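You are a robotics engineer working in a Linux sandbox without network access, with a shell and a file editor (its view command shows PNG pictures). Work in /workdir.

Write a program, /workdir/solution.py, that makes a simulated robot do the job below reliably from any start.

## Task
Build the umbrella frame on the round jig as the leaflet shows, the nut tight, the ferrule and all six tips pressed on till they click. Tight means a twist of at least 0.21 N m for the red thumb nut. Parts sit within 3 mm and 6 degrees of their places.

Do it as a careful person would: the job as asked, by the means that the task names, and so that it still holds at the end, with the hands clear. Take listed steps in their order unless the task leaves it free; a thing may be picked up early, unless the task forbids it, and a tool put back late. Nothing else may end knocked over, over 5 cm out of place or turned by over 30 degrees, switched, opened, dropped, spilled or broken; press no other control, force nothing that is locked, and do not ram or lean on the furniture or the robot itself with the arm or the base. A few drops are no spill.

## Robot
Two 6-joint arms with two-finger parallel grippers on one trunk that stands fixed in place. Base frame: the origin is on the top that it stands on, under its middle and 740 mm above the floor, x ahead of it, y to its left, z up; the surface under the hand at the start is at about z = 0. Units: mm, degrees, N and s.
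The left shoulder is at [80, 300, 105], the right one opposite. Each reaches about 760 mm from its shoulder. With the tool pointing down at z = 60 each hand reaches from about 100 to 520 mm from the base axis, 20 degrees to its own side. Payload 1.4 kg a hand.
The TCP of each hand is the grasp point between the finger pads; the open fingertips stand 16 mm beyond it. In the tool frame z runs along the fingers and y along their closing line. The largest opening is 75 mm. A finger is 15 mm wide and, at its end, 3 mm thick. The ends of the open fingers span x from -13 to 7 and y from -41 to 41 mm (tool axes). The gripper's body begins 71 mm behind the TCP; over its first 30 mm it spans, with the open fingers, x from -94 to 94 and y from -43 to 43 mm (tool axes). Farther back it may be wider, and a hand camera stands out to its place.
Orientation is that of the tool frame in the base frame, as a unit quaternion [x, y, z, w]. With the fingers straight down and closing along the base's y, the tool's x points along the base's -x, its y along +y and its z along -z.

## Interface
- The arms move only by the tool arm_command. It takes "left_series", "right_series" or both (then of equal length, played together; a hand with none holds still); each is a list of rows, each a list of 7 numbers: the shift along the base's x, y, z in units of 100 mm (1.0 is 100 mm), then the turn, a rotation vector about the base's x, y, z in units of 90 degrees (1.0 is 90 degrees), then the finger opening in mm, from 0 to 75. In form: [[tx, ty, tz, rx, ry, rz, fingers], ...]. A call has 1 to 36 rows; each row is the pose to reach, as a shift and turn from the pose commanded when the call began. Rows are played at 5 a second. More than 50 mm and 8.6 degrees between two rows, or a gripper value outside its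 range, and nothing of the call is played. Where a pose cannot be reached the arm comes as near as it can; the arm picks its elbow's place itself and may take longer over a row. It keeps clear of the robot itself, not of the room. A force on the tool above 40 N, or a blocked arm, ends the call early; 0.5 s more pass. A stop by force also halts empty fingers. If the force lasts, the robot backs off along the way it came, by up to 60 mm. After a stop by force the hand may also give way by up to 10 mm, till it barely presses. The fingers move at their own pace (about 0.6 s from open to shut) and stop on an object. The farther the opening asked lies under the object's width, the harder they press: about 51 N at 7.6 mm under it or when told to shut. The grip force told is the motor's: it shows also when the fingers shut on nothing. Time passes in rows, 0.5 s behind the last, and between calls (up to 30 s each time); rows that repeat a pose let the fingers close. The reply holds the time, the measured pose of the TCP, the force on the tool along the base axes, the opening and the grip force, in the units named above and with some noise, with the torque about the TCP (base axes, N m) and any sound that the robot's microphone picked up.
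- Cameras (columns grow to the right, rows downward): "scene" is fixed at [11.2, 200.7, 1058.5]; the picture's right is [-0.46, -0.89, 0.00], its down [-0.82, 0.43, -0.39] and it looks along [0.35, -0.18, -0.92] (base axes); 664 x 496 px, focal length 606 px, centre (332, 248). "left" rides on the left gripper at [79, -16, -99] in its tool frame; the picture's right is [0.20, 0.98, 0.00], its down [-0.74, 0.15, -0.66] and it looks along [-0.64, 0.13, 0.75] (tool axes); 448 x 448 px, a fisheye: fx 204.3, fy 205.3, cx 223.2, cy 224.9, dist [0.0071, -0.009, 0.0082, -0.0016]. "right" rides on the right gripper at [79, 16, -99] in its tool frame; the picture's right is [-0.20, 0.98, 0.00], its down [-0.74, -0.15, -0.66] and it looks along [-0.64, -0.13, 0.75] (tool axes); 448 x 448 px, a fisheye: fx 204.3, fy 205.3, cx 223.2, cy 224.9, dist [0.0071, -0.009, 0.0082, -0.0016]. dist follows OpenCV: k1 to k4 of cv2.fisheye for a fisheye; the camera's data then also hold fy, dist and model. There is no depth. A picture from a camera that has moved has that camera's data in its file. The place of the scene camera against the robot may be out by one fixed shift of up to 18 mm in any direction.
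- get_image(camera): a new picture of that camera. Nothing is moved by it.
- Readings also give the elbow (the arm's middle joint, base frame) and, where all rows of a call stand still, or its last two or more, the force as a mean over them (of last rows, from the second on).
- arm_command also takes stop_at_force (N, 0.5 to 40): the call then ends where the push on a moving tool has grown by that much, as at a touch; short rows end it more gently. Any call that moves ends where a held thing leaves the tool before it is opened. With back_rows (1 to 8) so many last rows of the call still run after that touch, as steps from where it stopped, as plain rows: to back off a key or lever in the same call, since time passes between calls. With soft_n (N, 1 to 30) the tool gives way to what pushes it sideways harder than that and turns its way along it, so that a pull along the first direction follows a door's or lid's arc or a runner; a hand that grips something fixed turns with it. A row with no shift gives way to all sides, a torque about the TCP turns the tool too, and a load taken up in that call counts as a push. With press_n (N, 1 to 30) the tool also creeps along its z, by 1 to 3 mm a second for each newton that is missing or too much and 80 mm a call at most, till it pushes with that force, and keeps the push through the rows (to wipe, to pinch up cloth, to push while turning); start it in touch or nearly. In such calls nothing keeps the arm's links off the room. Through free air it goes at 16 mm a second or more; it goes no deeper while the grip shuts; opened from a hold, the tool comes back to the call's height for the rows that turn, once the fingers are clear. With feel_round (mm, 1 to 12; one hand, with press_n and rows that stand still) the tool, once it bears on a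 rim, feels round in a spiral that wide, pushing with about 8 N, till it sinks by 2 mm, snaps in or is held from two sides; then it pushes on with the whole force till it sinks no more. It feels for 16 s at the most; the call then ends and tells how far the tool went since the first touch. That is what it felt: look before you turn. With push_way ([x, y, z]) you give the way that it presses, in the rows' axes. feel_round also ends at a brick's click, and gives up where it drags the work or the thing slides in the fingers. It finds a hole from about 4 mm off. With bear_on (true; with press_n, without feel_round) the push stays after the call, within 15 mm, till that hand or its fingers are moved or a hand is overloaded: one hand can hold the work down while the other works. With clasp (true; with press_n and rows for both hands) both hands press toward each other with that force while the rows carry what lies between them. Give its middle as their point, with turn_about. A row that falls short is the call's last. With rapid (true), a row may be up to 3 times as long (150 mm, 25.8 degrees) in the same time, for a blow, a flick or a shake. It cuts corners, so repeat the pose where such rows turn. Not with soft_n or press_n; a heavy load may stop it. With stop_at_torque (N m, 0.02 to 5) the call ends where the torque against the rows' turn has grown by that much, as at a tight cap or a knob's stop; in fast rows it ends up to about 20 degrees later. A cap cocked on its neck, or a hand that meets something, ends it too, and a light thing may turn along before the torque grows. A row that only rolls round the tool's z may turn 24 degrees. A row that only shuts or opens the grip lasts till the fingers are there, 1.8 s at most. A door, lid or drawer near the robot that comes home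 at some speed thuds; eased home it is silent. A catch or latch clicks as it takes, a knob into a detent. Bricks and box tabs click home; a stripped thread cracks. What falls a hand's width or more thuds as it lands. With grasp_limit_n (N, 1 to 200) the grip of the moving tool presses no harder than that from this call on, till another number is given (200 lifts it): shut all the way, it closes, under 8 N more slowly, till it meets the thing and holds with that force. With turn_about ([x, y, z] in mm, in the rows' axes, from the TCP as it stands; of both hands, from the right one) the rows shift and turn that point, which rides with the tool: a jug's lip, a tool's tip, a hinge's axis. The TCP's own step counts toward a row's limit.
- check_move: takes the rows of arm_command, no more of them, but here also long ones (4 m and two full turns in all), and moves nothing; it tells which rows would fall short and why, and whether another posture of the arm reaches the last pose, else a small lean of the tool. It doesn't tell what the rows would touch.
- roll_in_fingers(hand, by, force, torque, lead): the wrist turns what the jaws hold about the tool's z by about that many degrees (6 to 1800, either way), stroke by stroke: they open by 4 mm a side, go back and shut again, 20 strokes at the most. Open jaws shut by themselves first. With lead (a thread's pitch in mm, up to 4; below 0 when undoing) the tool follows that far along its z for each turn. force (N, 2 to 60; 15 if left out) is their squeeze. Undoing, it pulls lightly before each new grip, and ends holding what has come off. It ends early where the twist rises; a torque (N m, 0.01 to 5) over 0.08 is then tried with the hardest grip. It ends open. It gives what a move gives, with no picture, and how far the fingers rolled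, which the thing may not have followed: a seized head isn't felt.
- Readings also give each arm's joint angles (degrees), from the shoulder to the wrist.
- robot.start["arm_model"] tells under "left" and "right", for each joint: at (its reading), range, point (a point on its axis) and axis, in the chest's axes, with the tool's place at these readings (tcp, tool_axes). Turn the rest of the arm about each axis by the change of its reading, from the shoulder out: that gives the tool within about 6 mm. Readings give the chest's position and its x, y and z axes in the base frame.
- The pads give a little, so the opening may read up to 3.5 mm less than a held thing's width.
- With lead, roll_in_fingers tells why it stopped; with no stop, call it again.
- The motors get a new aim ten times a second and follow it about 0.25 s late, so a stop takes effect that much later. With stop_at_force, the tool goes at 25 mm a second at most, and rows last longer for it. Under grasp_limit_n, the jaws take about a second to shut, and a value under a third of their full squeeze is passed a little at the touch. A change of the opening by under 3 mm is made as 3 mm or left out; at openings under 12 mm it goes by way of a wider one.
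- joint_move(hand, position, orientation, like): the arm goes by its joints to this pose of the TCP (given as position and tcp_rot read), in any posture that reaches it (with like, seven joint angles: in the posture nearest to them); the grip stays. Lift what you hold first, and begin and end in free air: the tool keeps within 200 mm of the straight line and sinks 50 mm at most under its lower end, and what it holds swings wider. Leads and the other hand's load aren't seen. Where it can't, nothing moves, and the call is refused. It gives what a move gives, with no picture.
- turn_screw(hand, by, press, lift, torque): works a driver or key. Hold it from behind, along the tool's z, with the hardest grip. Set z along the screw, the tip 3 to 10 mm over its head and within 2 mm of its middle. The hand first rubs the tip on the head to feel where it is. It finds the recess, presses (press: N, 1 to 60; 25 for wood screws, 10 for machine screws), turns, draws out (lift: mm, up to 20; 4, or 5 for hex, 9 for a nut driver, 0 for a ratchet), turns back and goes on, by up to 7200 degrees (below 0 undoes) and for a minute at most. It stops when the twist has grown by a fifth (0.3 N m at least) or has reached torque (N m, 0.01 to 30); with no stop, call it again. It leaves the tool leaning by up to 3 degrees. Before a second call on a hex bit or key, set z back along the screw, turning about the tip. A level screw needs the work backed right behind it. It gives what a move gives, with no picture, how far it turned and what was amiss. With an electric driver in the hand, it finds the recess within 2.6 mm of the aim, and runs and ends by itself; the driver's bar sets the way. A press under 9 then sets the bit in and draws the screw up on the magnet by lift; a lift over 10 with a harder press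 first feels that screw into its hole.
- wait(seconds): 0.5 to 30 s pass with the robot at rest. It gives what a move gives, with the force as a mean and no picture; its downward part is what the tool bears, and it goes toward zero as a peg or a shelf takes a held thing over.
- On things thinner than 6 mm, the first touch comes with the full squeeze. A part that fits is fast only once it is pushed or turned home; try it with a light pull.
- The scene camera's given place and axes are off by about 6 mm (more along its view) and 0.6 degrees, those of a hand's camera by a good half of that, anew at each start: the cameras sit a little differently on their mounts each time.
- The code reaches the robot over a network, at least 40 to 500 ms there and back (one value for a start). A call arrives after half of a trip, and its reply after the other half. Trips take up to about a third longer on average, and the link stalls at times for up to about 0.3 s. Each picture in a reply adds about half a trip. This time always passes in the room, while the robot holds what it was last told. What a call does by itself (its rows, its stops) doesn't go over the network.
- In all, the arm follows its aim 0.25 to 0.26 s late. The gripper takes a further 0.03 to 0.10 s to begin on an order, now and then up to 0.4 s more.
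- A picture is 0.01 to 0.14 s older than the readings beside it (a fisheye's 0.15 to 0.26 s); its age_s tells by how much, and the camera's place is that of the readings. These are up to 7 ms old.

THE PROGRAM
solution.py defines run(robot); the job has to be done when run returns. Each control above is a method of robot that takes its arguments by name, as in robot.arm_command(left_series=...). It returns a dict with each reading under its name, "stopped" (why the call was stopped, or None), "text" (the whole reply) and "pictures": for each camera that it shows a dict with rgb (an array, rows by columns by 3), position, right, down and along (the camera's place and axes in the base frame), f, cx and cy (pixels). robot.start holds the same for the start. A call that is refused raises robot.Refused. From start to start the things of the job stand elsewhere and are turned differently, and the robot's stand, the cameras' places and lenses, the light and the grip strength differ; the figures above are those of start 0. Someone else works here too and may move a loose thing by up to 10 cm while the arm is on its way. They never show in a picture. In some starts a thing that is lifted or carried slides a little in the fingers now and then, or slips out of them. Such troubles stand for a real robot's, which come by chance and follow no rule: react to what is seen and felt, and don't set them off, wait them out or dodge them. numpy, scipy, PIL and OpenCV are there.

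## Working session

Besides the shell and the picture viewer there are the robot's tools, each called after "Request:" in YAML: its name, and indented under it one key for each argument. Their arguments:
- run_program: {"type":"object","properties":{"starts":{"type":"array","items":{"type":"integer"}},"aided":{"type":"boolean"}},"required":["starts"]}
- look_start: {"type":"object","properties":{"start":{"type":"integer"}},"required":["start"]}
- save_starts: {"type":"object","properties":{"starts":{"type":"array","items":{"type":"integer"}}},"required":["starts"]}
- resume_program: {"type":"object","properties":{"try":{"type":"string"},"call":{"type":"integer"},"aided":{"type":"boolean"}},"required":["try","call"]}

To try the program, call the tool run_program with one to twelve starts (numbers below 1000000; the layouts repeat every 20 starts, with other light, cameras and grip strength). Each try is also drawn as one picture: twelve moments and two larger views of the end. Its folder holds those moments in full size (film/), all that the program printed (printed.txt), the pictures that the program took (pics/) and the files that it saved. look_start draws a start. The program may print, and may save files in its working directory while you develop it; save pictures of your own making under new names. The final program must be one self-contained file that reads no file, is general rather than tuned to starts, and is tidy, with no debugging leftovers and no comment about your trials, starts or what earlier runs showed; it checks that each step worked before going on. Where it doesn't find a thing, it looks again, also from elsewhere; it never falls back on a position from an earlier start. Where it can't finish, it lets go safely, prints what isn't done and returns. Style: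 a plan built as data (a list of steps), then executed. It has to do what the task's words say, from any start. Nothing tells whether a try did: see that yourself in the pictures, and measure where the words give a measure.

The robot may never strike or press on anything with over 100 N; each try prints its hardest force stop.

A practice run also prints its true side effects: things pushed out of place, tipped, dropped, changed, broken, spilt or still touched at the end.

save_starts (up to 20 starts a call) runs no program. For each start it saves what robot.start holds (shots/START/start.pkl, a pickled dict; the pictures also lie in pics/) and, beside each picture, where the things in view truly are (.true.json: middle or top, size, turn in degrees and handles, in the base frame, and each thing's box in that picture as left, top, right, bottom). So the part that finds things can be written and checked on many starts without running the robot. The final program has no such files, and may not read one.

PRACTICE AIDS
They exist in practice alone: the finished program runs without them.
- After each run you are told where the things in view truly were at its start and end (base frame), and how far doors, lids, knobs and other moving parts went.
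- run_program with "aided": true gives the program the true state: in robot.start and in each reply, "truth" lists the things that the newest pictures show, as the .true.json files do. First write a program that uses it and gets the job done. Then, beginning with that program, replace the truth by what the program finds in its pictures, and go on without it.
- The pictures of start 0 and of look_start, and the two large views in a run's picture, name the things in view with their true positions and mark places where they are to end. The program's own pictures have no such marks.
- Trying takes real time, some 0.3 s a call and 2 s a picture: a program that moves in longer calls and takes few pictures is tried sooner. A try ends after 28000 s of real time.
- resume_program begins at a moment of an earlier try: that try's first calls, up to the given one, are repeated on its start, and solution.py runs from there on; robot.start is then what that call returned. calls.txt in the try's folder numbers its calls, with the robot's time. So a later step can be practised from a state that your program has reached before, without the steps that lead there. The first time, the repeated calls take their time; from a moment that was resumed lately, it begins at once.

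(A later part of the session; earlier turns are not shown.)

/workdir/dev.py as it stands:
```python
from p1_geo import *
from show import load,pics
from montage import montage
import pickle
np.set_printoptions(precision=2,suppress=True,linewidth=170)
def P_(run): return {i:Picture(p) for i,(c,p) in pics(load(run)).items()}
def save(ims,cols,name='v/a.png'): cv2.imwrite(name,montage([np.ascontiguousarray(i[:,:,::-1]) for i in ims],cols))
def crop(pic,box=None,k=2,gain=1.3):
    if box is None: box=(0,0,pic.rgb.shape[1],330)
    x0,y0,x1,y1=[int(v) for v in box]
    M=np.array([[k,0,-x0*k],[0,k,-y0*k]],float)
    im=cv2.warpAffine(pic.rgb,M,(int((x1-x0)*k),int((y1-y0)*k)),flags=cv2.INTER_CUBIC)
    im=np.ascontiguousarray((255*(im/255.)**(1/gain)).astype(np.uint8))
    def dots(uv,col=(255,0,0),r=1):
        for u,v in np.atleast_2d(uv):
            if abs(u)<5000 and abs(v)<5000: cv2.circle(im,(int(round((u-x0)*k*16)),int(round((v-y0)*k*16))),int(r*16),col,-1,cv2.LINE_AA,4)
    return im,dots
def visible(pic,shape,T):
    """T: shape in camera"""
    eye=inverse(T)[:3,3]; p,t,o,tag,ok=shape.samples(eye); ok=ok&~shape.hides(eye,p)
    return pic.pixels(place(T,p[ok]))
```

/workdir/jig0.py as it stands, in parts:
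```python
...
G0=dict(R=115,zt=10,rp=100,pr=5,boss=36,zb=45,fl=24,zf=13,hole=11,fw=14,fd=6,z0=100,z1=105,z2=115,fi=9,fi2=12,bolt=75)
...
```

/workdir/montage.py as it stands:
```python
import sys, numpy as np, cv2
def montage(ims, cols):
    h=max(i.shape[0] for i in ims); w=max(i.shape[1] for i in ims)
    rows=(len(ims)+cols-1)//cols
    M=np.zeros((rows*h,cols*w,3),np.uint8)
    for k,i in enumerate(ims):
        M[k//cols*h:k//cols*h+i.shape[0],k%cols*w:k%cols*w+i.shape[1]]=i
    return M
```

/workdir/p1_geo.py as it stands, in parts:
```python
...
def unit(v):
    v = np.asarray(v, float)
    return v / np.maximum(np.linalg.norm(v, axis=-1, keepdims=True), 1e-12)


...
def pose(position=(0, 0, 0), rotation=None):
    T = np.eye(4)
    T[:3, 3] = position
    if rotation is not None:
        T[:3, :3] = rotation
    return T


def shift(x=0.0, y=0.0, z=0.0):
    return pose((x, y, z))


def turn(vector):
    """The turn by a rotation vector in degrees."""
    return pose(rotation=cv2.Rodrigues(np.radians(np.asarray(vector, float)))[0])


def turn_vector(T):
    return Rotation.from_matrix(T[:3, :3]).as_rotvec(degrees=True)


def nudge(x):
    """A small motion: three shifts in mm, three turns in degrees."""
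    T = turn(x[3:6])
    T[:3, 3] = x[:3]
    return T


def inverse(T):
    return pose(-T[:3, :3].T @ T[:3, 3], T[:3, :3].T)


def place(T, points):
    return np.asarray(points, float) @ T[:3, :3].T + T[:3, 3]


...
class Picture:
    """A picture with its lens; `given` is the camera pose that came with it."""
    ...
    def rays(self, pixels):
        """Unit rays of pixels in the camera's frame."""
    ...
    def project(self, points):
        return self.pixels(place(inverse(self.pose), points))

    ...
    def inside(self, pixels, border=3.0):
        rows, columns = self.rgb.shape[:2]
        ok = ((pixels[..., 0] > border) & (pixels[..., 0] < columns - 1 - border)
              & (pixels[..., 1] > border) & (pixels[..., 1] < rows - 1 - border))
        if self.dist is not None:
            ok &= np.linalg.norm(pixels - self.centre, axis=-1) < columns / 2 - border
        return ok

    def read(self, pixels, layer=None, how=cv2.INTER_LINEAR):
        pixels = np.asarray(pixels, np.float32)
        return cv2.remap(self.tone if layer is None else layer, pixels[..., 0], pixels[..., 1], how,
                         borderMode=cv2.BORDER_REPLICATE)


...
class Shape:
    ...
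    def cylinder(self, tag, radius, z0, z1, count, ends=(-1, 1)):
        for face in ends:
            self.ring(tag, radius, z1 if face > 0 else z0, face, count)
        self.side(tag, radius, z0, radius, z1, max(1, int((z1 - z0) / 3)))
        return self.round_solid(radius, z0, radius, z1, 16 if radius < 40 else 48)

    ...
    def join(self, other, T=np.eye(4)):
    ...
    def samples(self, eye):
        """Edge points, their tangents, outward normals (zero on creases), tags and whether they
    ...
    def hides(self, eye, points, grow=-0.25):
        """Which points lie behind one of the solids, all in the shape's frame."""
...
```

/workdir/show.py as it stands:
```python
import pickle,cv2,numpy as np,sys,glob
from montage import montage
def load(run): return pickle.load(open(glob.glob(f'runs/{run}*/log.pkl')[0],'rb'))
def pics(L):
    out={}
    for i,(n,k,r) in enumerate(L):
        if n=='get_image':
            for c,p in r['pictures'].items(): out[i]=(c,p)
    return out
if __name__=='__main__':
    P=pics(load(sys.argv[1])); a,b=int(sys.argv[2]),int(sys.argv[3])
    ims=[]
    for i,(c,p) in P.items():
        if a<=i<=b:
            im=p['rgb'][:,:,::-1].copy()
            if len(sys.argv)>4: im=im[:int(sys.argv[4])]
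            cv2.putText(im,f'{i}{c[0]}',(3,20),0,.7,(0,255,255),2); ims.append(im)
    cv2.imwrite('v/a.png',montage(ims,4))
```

View /workdir/v/a.png

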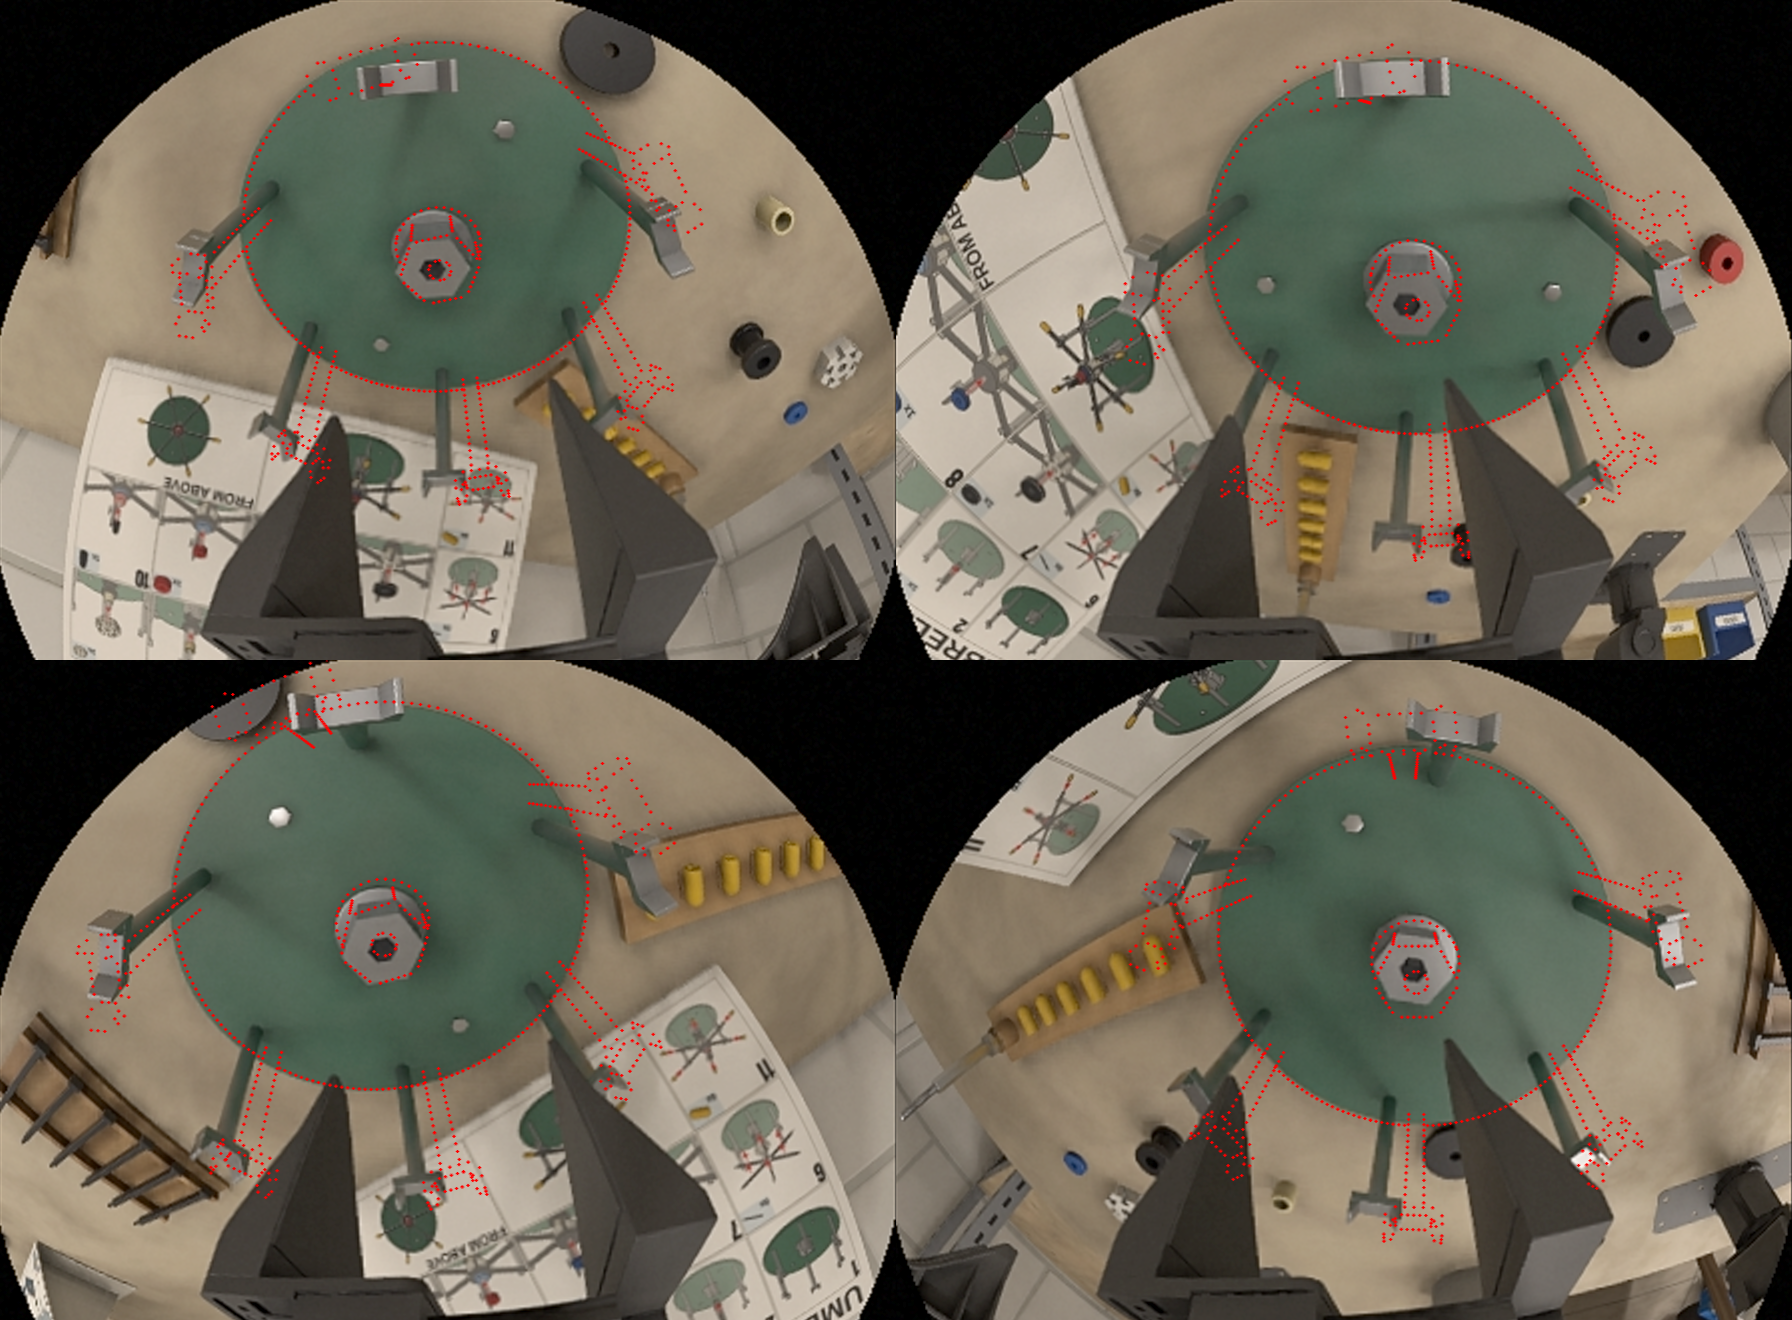

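```bash
cd /workdir; cat > p2_fit.py <<'E'
from p1_geo import *


# ---------------------------------------------------------------- fitting shapes to pictures

class Sight:
    """One shape in one picture. `locate(x)` gives its pose in the camera's frame for the unknowns x;
    `blockers` are (shape, locate) pairs that may hide it; `tags` picks and weights its edges."""

    STEP = 0.5

    def __init__(self, picture, shape, locate, blockers=(), tags=None):
        self.picture, self.shape, self.locate = picture, shape, locate
        self.blockers, self.wanted = blockers, tags

    def select(self, x):
        T = self.locate(x)
        eye = inverse(T)[:3, 3]
        points, tangents, outward, tags, ok = self.shape.samples(eye)
        if self.wanted is not None:
            ok &= np.isin(tags, list(self.wanted))
        seen = place(T, points)
        ok &= self.picture.inside(self.picture.pixels(seen)) & (seen[:, 2] > 5)
        index = np.flatnonzero(ok)
        index = index[~self.shape.hides(eye, points[index])]
        for shape, locate, grow in self.blockers:
            back = inverse(locate(x))
            index = index[~shape.hides(back[:3, 3], place(back, seen[index]), grow)]
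        pixels = self.picture.pixels(seen[index])
        run = self.picture.pixels(place(T, points[index] + 0.1 * tangents[index])) - pixels
        normals = unit(run[:, ::-1] * [1, -1])
        away = self.picture.pixels(place(T, points[index] + 0.1 * outward[index])) - pixels
        normals[(away * normals).sum(1) < 0] *= -1
        self.index, self.points, self.tags = index, points[index], tags[index]
        self.pixels, self.normals = pixels, normals
        self.is_outline = outward[index].any(1)
        self.weights = np.array([1.0 if self.wanted is None else self.wanted[t] for t in self.tags])
        return len(index)

    def search(self, x, reach):
        """Finds the three likeliest edges across each sample, within `reach` pixels."""
        if not self.select(x):
            self.found = self.strength = np.zeros((0, 3))
            return
        steps = np.arange(-reach - 1.5, reach + 1.6, self.STEP)
        line = self.pixels[:, None] + steps[:, None] * self.normals[:, None]
        beside = self.normals[:, None, ::-1] * [1, -1]
        profile = sum(self.picture.read(line + k * beside, how=cv2.INTER_CUBIC) for k in (-1, 0, 1)) / 3
        slope = (profile[:, 4:] + profile[:, 3:-1] - profile[:, 1:-3] - profile[:, :-4]) / 3
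        level = profile[:, 2:-2].mean(2)
        slope = np.sqrt((slope ** 2).sum(2) + 3 * ((slope - slope.mean(2, keepdims=True)) ** 2).sum(2))
        before, here, after = slope[:, :-2], slope[:, 1:-1], slope[:, 2:]
        strength = np.where((here >= before) & (here > after), here / (level[:, 1:-1] + 40), 0)
        offset = steps[3:-3] + self.STEP * 0.5 * (before - after) / np.minimum(before - 2 * here + after, -1e-6)
        best = np.argsort(-strength, 1)[:, :3]
        self.found = np.take_along_axis(offset, best, 1)
        strength = np.take_along_axis(strength, best, 1)
        self.strength = np.clip((strength - 0.035) / 0.1, 0, 1) * np.sqrt(strength / (strength[:, :1] + 1e-9))

    def offsets(self, x):
        moved = self.picture.pixels(place(self.locate(x), self.points)) - self.pixels
        return (moved * self.normals).sum(1)

    def misses(self, x, scale):
        """Distance of each sample from its likeliest edge, and the trust in that edge."""
        miss = self.offsets(x)[:, None] - self.found
        trust = self.strength / (1 + (miss / scale) ** 2) ** 2
        best = trust.argmax(1)[:, None]
        self.miss = np.take_along_axis(miss, best, 1)[:, 0]
        self.trust = np.take_along_axis(trust, best, 1)[:, 0]
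        return self.miss, self.trust * self.weights

    def match(self, *tags):
        """The share of the expected edges that the last fit found in place."""
        chosen = np.isin(self.tags, tags) if tags else np.ones(len(self.tags), bool)
        return float((self.trust[chosen] > 0.12).sum() / max(chosen.sum(), 4))


def fit(sights, sigma, reaches=(6, 3, 2), start=None, noise=1.0):
    """Fits unknowns that are zero within `sigma` beforehand; returns them and their covariance."""
    sigma = np.asarray(sigma, float)
    x = np.zeros(len(sigma)) if start is None else np.array(start, float)
    for reach in reaches:
        for sight in sights:
            sight.search(x, reach)
        slopes = [np.array([(s.offsets(x + d) - s.offsets(x)) / 0.01 for d in np.eye(len(x)) * 0.01]).T
                  for s in sights]
        for scale in np.geomspace(reach * 0.7, max(reach * 0.25, 0.7), 5):
            hessian, gradient = np.diag(sigma ** -2), x / sigma ** 2
            for sight, slope in zip(sights, slopes):
                miss, trust = sight.misses(x, scale)
                weighted = slope.T * trust / max(noise, scale) ** 2
                hessian, gradient = hessian + weighted @ slope, gradient + weighted @ miss
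            x = x - np.linalg.solve(hessian, gradient)
    for sight in sights:
        sight.misses(x, 0.8)
    return x, np.linalg.inv(hessian)
E
cat >> dev.py <<'E'
from p2_fit import *
def draw(sights,x=None,box=None,k=2,gain=1.3,r=1):
    pic=sights[0].picture
    if box=='auto':
        u=np.concatenate([s.pixels for s in sights]); c=(u.max(0)+u.min(0))/2; h=(u.max(0)-u.min(0)).max()/2+8
        box=(*(c-h),*(c+h)); k=k/(2*h)
    im,dots=crop(pic,box,k,gain)
    for s in sights:
        uv=s.pixels+(s.offsets(x)[:,None]*s.normals if x is not None else 0)
        dots(uv[s.trust>0.12],(0,255,255),r); dots(uv[s.trust<=0.12],(255,0,0),r)
    return im
def bundle(views,g,free,make,rounds=(5,3,2,2),sig=(8,8,8,4,4,4),gs=5.0,tags=None,extra=None):
    """views: list of dict(pic,T(shape->camera),blockers,sig); g: geometry dict. Refines both."""
    for reach in rounds:
        S=make(g); SS=[]
        for k in free:
            h=dict(g); h[k]+=0.01; SS.append(make(h))
        n=len(free); N=n+6*len(views); x=np.zeros(N); data=[]
        for i,v in enumerate(views):
            v.setdefault('T0',v['T'])
            s=Sight(v['pic'],S,lambda y,T=v['T']:T@nudge(y),v.get('blockers',()),tags); s.search(np.zeros(6),reach); v['s']=s
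            eye=inverse(v['T'])[:3,3]
            Jg=np.array([((v['pic'].pixels(place(v['T'],s2.samples(eye)[0][s.index]))-s.pixels)*s.normals).sum(1)/0.01 for s2 in SS]).reshape(n,-1).T
            Jp=np.array([s.offsets(d)/0.01 for d in np.eye(6)*0.01]).T
            D=inverse(v['T0'])@v['T']
            data.append((s,np.c_[Jg,Jp],np.r_[np.arange(n),n+6*i+np.arange(6)],np.r_[D[:3,3],turn_vector(D)],np.array(v.get('sig',sig),float)))
        for scale in np.geomspace(reach*.7,max(reach*.25,.6),6):
            H=np.zeros((N,N)); b=np.zeros(N); H[:n,:n]=np.eye(n)/gs**2; b[:n]=x[:n]/gs**2
            for s,J,ix,d,sg in data:
                m=(J@x[ix])[:,None]-s.found; t=s.strength/(1+(m/scale)**2)**2; k=t.argmax(1)[:,None]
                s.miss=np.take_along_axis(m,k,1)[:,0]; s.trust=np.take_along_axis(t,k,1)[:,0]
                W=J.T*s.trust*s.weights/scale**2; H[np.ix_(ix,ix)]+=W@J; b[ix]+=W@s.miss
                H[ix[n:],ix[n:]]+=sg**-2; b[ix[n:]]+=(d+x[ix[n:]])/sg**2
            x-=np.linalg.solve(H,b)
        for j,k in enumerate(free): g[k]+=x[j]
        for i,v in enumerate(views): v['T']=v['T']@nudge(x[n+6*i:n+6*i+6])
    sd=np.sqrt(np.diag(np.linalg.inv(H)))
    print(' '.join('%s=%.2f(%.2f)'%(k,g[k],sd[j]) for j,k in enumerate(free)))
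    return g
E
cat > jig1.py <<'E'
from jig0 import *
g=dict(G0); g.update(rp=97,z0=95,z1=101,z2=110,fw=13)
C=P_('006'); D=P_('007')
Tj=shift(355,-52)@turn(Z*30)
views=[dict(pic=c,T=inverse(c.pose)@Tj) for c in [C[i] for i in (4,6,8,10,12,14,16,19,21,24,26,42)]+[D[i] for i in (46,48,50,52)]]
bundle(views,g,[],jig_shape,(8,5))
bundle(views,g,['rp','z0','z1','z2','zb'],jig_shape,(6,4,3))
bundle(views,g,[k for k in g if k not in('R','bolt')],jig_shape,(3,2,2,2))
for v in views:
    d=inverse(v['T0'])@v['T']; print(d[:3,3],turn_vector(d),'%.2f'%v['s'].match(),'%.2f'%np.sqrt(np.average(v['s'].miss**2,weights=v['s'].trust)))
save([draw([views[i]['s']],k=2) for i in (1,6,8,13)],2)
E
time python3 jig1.py
```

```text
Traceback (most recent call last):
  File "/workdir/jig1.py", line 6, in <module>
    bundle(views,g,[],jig_shape,(8,5))
    ~~~~~~^^^^^^^^^^^^^^^^^^^^^^^^^^^^
  File "/workdir/dev.py", line 44, in bundle
    Jg=np.array([((v['pic'].pixels(place(v['T'],s2.samples(eye)[0][s.index]))-s.pixels)*s.normals).sum(1)/0.01 for s2 in SS]).reshape(n,-1).T
       ~~~~~~~~~~~~~~~~~~~~~~~~~~~~~~~~~~~~~~~~~~~~~~~~~~~~~~~~~~~~~~~~~~~~~~~~~~~~~~~~~~~~~~~~~~~~~~~~~~~~~~~~~~~~~~~~~~~~~~~~~~~~~~^^^^^^
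ValueError: cannot reshape array of size 0 into shape (0,newaxis)

real	0m0.460s
user	0m0.461s
sys	0m0.164s
```

View /workdir/v/a.png

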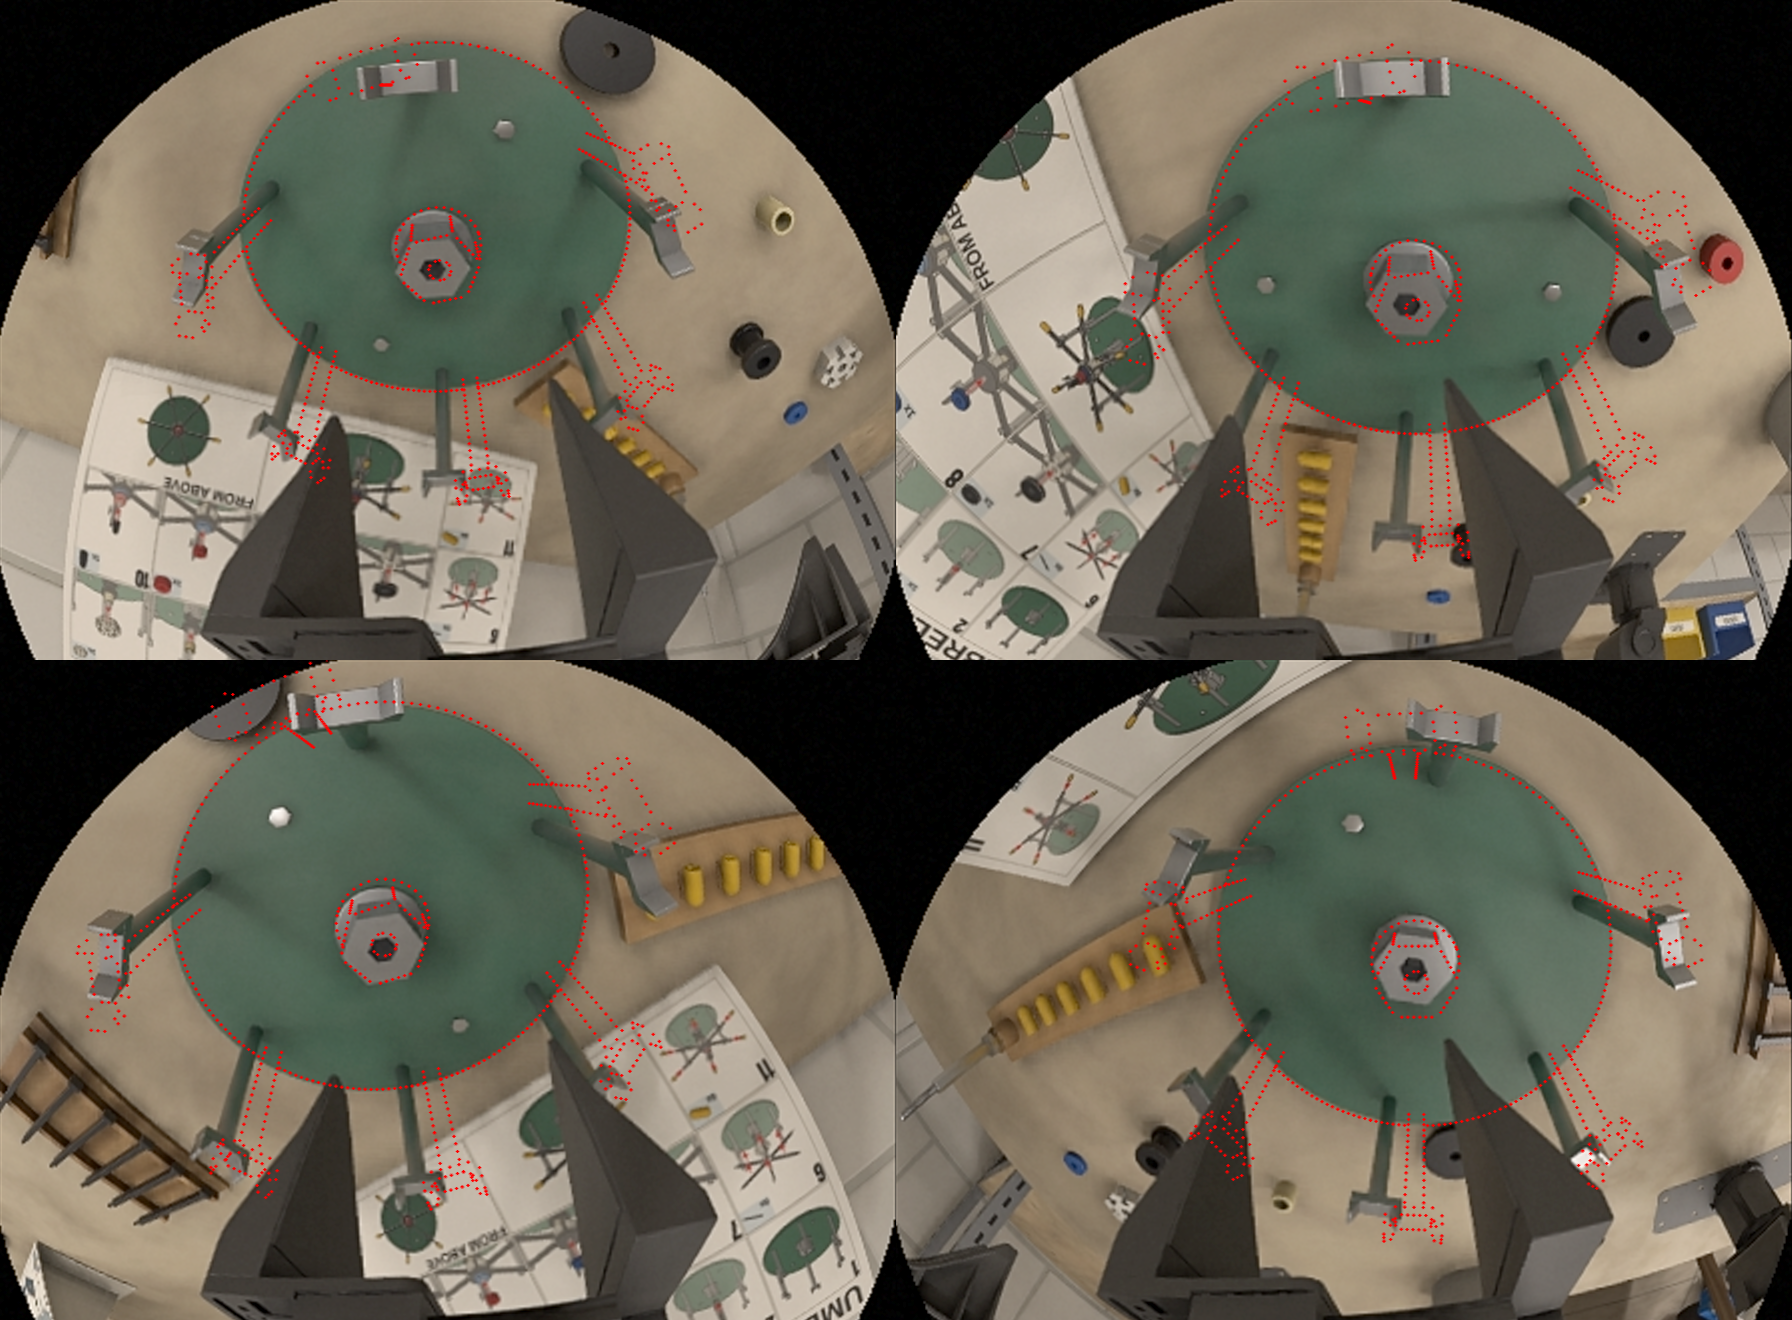

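```bash
cd /workdir; rm -f v/a.png; sed -i 's/.reshape(n,-1).T/.reshape(n,len(s.index)).T/' dev.py; sed -i 's/max(1, int((z1 - z0) \/ 3))/max(1, int((z1 - z0) \/ 3 + 0.37))/' p1_geo.py; time python3 jig1.py
```

```text
rp=98.09(0.05) z0=98.57(0.09) z1=102.69(0.08) z2=110.16(0.11) zb=37.57(0.14)
zt=9.04(0.30) rp=97.65(0.04) pr=4.73(0.01) boss=33.34(0.05) zb=39.25(0.30) fl=23.07(0.04) zf=12.86(0.33) hole=11.76(0.09) fw=12.64(0.02) fd=4.79(0.02) z0=97.12(0.29) z1=102.49(0.29) z2=109.97(0.30) fi=7.51(0.03) fi2=10.63(0.08)
[-3.24 -2.21  0.32] [1.16 1.95 0.49] 0.83 0.20
[-0.23 -2.74  2.44] [1.07 1.91 0.56] 0.91 0.18
[ 1.85 -4.63  3.91] [1.06 1.85 0.36] 0.92 0.18
[ 2.5  -2.81  2.8 ] [0.69 1.83 0.48] 0.84 0.18
[-0.06 -2.68  2.96] [1.54 1.55 0.28] 0.90 0.18
[ 2.24 -1.37  1.17] [0.44 1.77 0.56] 0.88 0.18
[ 2.94 -2.64  1.26] [0.47 1.58 0.2 ] 0.87 0.19
[ 3.4  -2.15  0.52] [0.58 1.72 0.17] 0.85 0.19
[ 4.13 -2.24  0.74] [0.59 1.66 0.17] 0.81 0.20
[ 2.69 -0.76 -0.58] [0.27 1.55 0.52] 0.87 0.20
[ 2.79 -0.91 -2.09] [0.11 1.58 0.55] 0.88 0.20
[-0.9  -1.43 -1.63] [0.25 1.7  0.51] 0.91 0.20
[-0.   -2.25 -0.48] [0.94 1.79 0.83] 0.89 0.20
[ 1.03 -3.2  -1.99] [0.7  1.77 0.83] 0.93 0.20
[ 2.23 -5.45  2.21] [1.06 1.67 0.37] 0.93 0.16
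[ 2.95 -2.05  2.3 ] [0.95 1.75 0.87] 0.91 0.18
real	0m2.503s
user	0m2.704s
sys	0m0.171s
```

View /workdir/v/a.png

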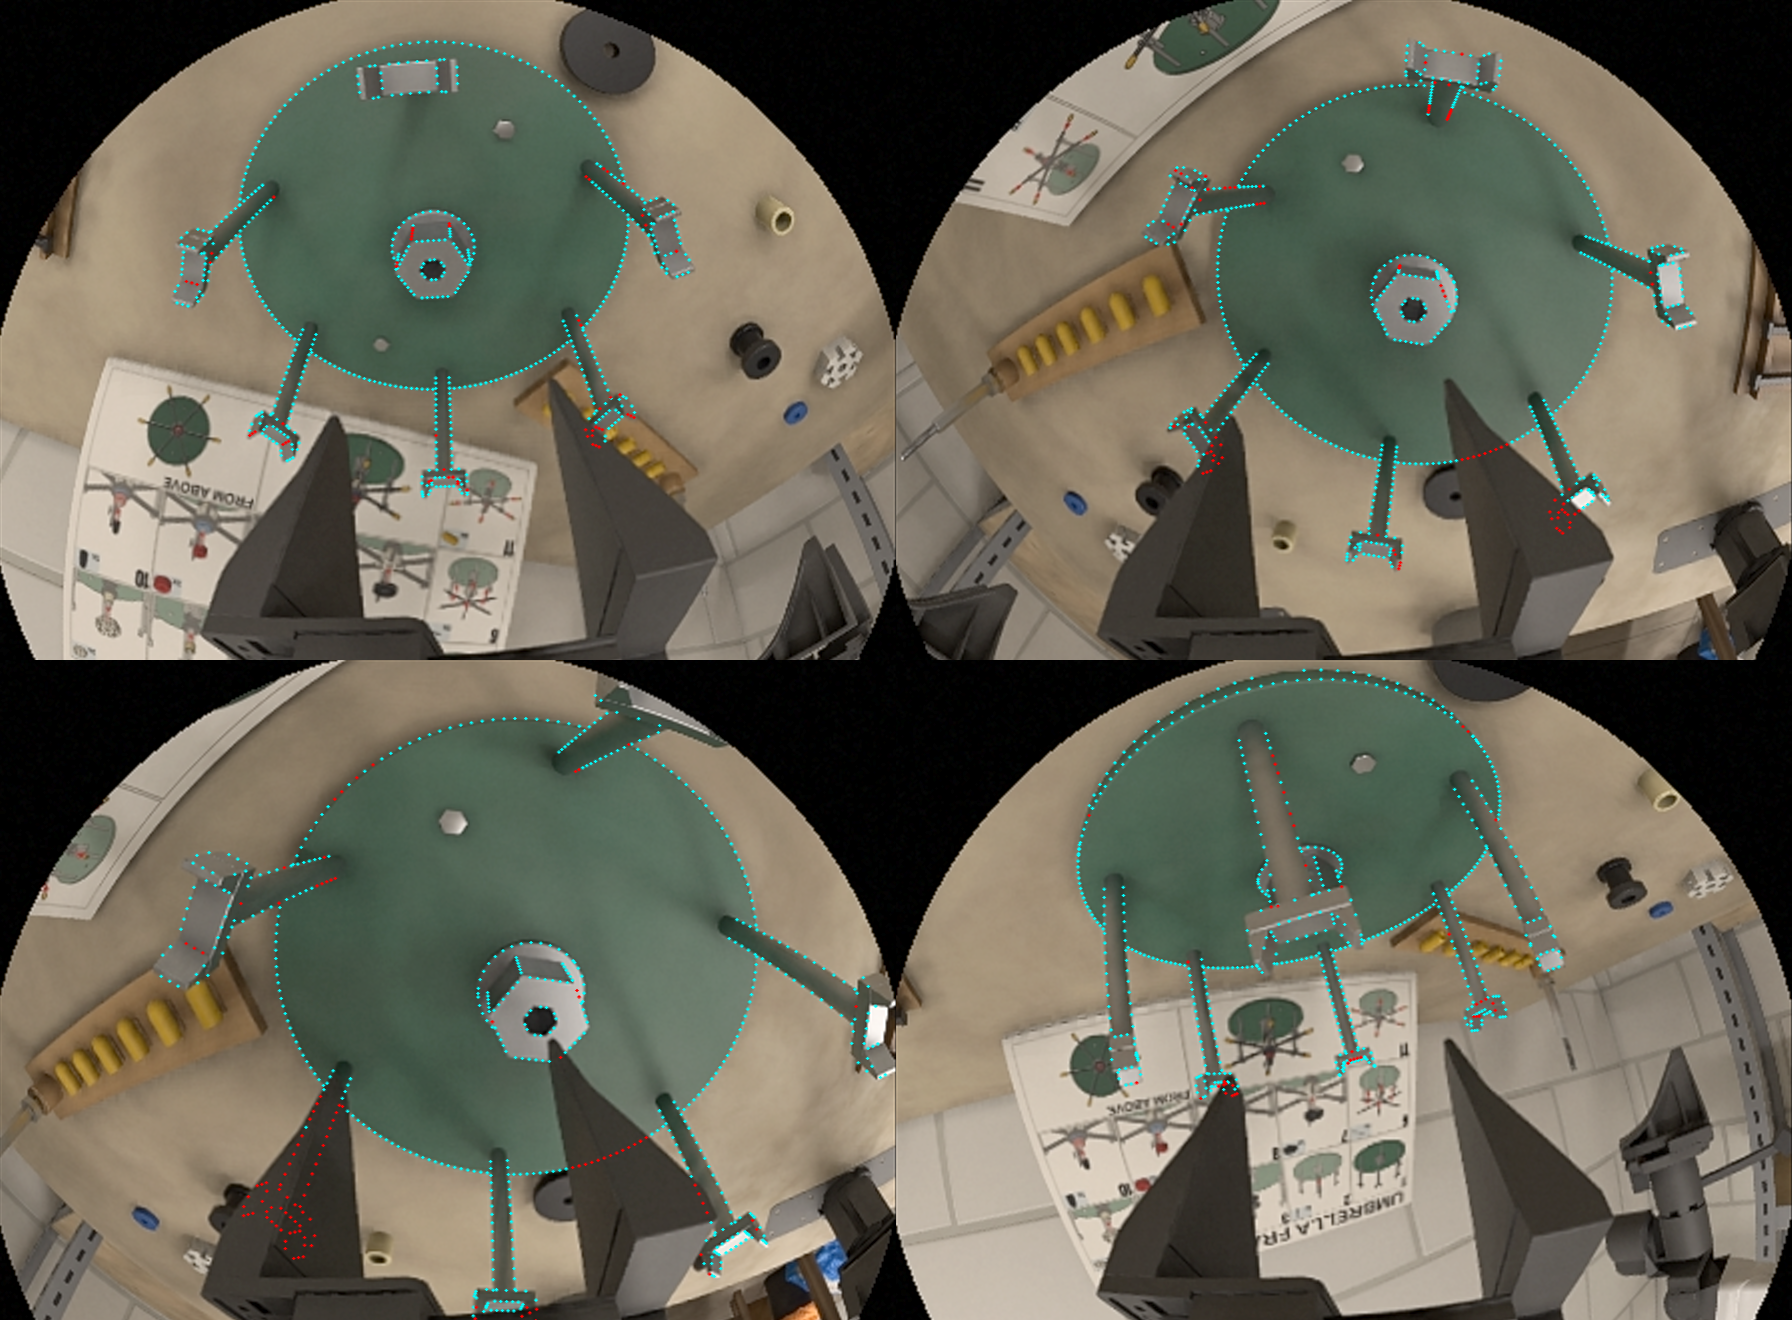

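```bash
cd /workdir; rm -f v/a.png; python3 -c "
from dev import *
from kin import fk
C=P_('006'); D=P_('007'); L=load('007')
ims=[]
for c in (C[60],C[66],C[62]):
    im,dots=crop(c,(90,170,370,390),2.2,2.0); ims.append(im)
# side views with tool-frame grid
def tool(r,h): return pose(r[h+'_position'],Rotation.from_quat(r[h+'_tcp_rot']).as_matrix())
for s,h in ((9,'right'),(1,'right'),(8,'left')):
    d=pickle.load(open(f'shots/{s}/start.pkl','rb')); p=Picture(d['pictures']['scene']); T=tool(d,h)
    c=p.project(place(T,[-20,0,-100])); im,dots=crop(p,(*(c-[140,125]),*(c+[140,125])),2.2,2.0)
    y=37.5*(1 if h=='left' else -1)
    dots(p.project(place(T,[(x,y,z) for x in range(-100,101,20) for z in range(-240,21,20)])))
    dots(p.project(place(T,[(0,y,0)])),(0,255,0),3); dots(p.project(place(T,[(79,-16*np.sign(y),-99)])),(0,255,255),3)
    ims.append(im)
save(ims,3)
"
```

```text
(no output)
```

View /workdir/v/a.png

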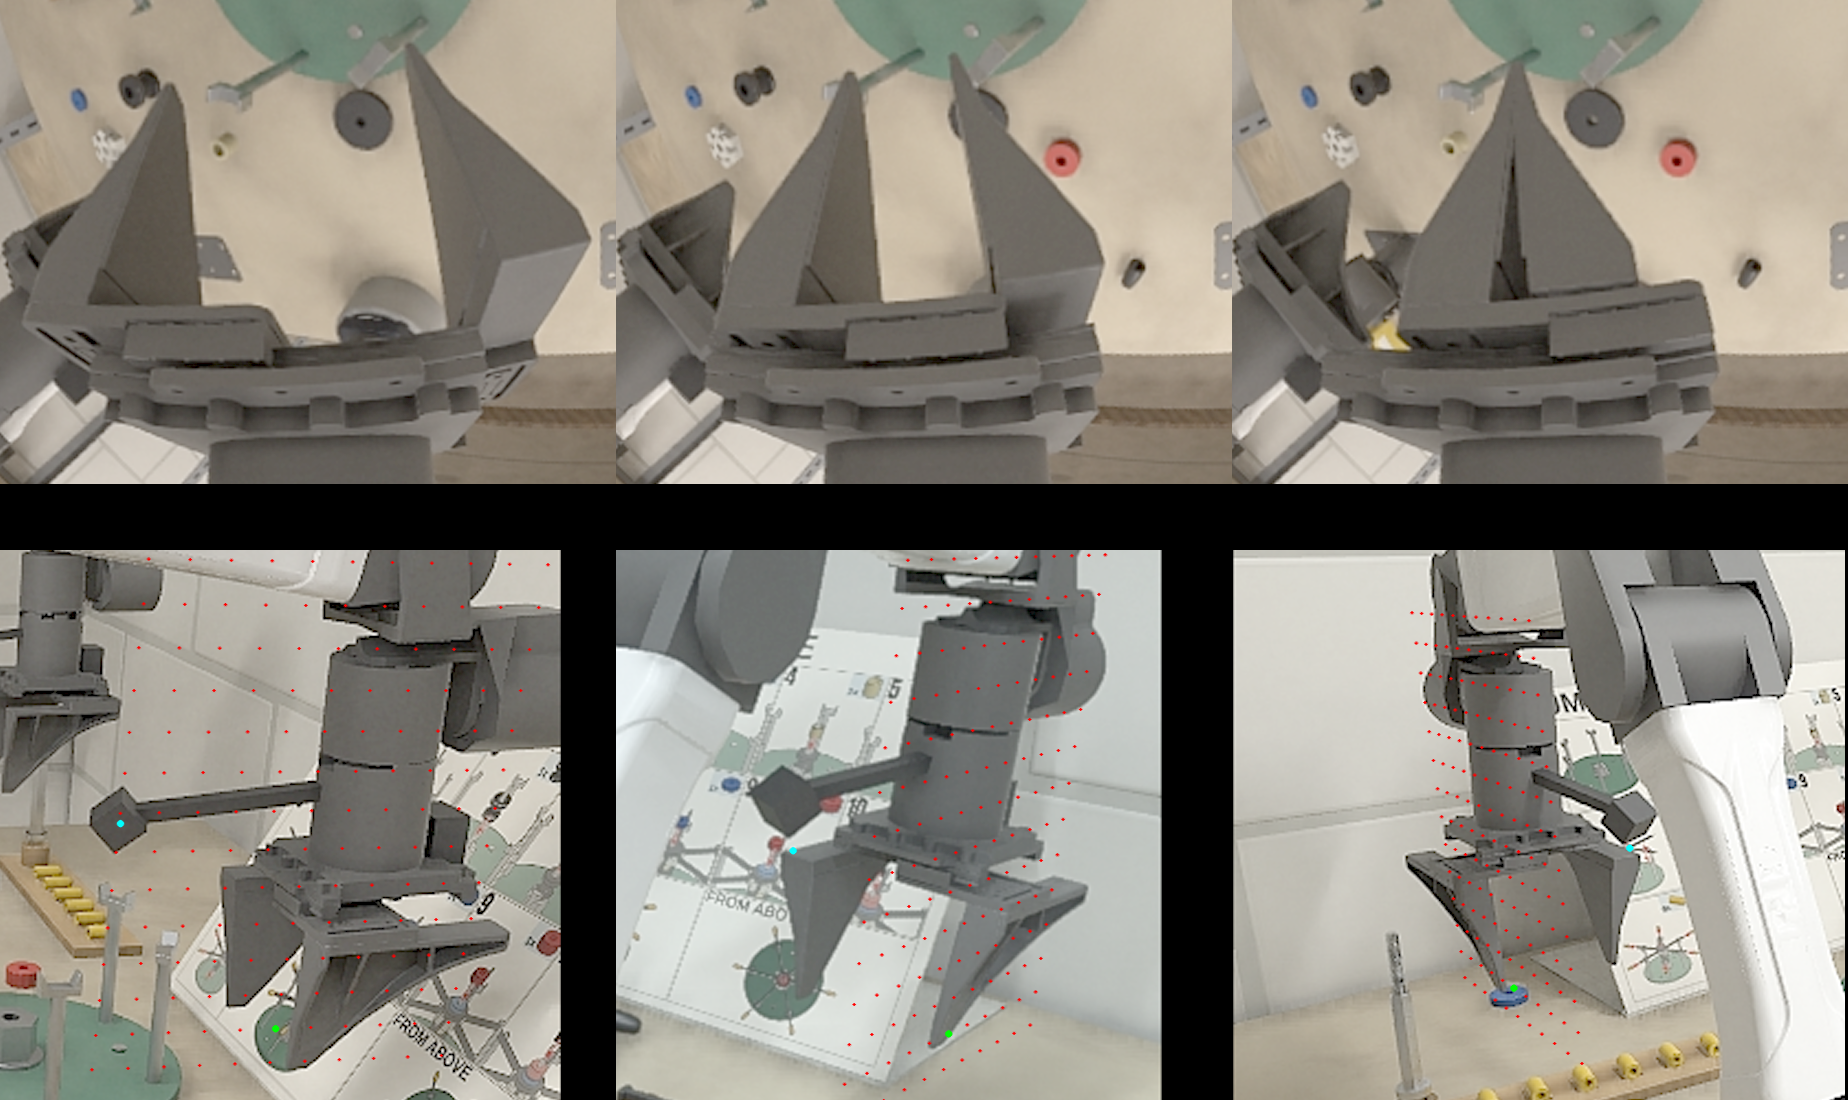

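```bash
cd /workdir; rm -f v/a.png; cat >> dev.py <<'E'
def toolT(r,h): return pose(r[h+'_position'],Rotation.from_quat(r[h+'_tcp_rot']).as_matrix())
def readings(L,i):
    while 'left_position' not in L[i][2]: i-=1
    return L[i][2]
E
python3 -c "
from dev import *
import glob
# nominal mount from readings
for h in ('left','right'):
    Ms=[]
    for run in ('003','004','006','007'):
        L=load(run)
        for i,(c,p) in pics(L).items():
            if c==h: Ms.append(inverse(toolT(readings(L,i),h))@Picture(p).given)
    Ms=np.array(Ms); M=np.median(Ms,0); print(h,len(Ms),M[:3,3],Ms[:,:3,3].std(0)); print(M[:3,:3].T.round(4).tolist())
C=P_('006')
def ray(u,v,w):
    d=M[:3,:3]@C[60].rays(np.array([90+u/2.2,170+v/2.2])); return M[:3,3]-[0,w/2,0],d
def tri(*obs):
    A=np.zeros((3,3)); b=np.zeros(3)
    for o in obs:
        p,d=ray(*o); Q=np.eye(3)-np.outer(d,d); A+=Q; b+=Q@p
    return np.linalg.solve(A,b)
print('tip',tri((409,44,75),(336,53,30),(285,60,0)))
print('kink',tri((440,88,75),(359,92,30)))
print('corner',tri((578,208,75),(479,230,30),(400,245,0)))
print('corner2',tri((590,240,75),(487,263,30)))
print('corner3',tri((499,259,75),(388,285,30)))
for u,v in [(410,80),(418,130),(425,180),(433,240),(447,325)]:
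    p,d=ray(u,v,75); print('back',p-d*p[1]/d[1])
for u,v in [(176,90),(186,130),(192,200),(201,300)]:
    p,d=ray(u,v,-75); print('back',p-d*p[1]/d[1])
"
```

```text
left 18 [ 79.8  -16.92 -99.74] [0.69 0.28 0.24]
[[0.2024, 0.9793, 0.0004], [-0.7384, 0.1529, -0.6568], [-0.6433, 0.1326, 0.7541]]
right 81 [ 79.07  16.62 -99.38] [0.4  0.21 0.3 ]
[[-0.2026, 0.9793, -0.0003], [-0.7385, -0.1531, -0.6567], [-0.6432, -0.1327, 0.7541]]
tip [ 5.72 -0.65 14.15]
kink [ 1.73  4.31 -2.86]
corner [  5.07  22.41 -53.  ]
corner2 [  2.11  23.41 -58.97]
corner3 [ -0.31   3.98 -57.91]
back [-12.9    0.    19.77]
back [-25.22   0.     8.36]
back [-37.56   0.    -3.07]
back [-50.87   0.   -18.48]
back [-58.97   0.   -46.31]
back [ 3.14  0.   13.6 ]
back [-9.22  0.    7.9 ]
back [-23.09   0.   -10.35]
back [-40.66   0.   -37.05]
```

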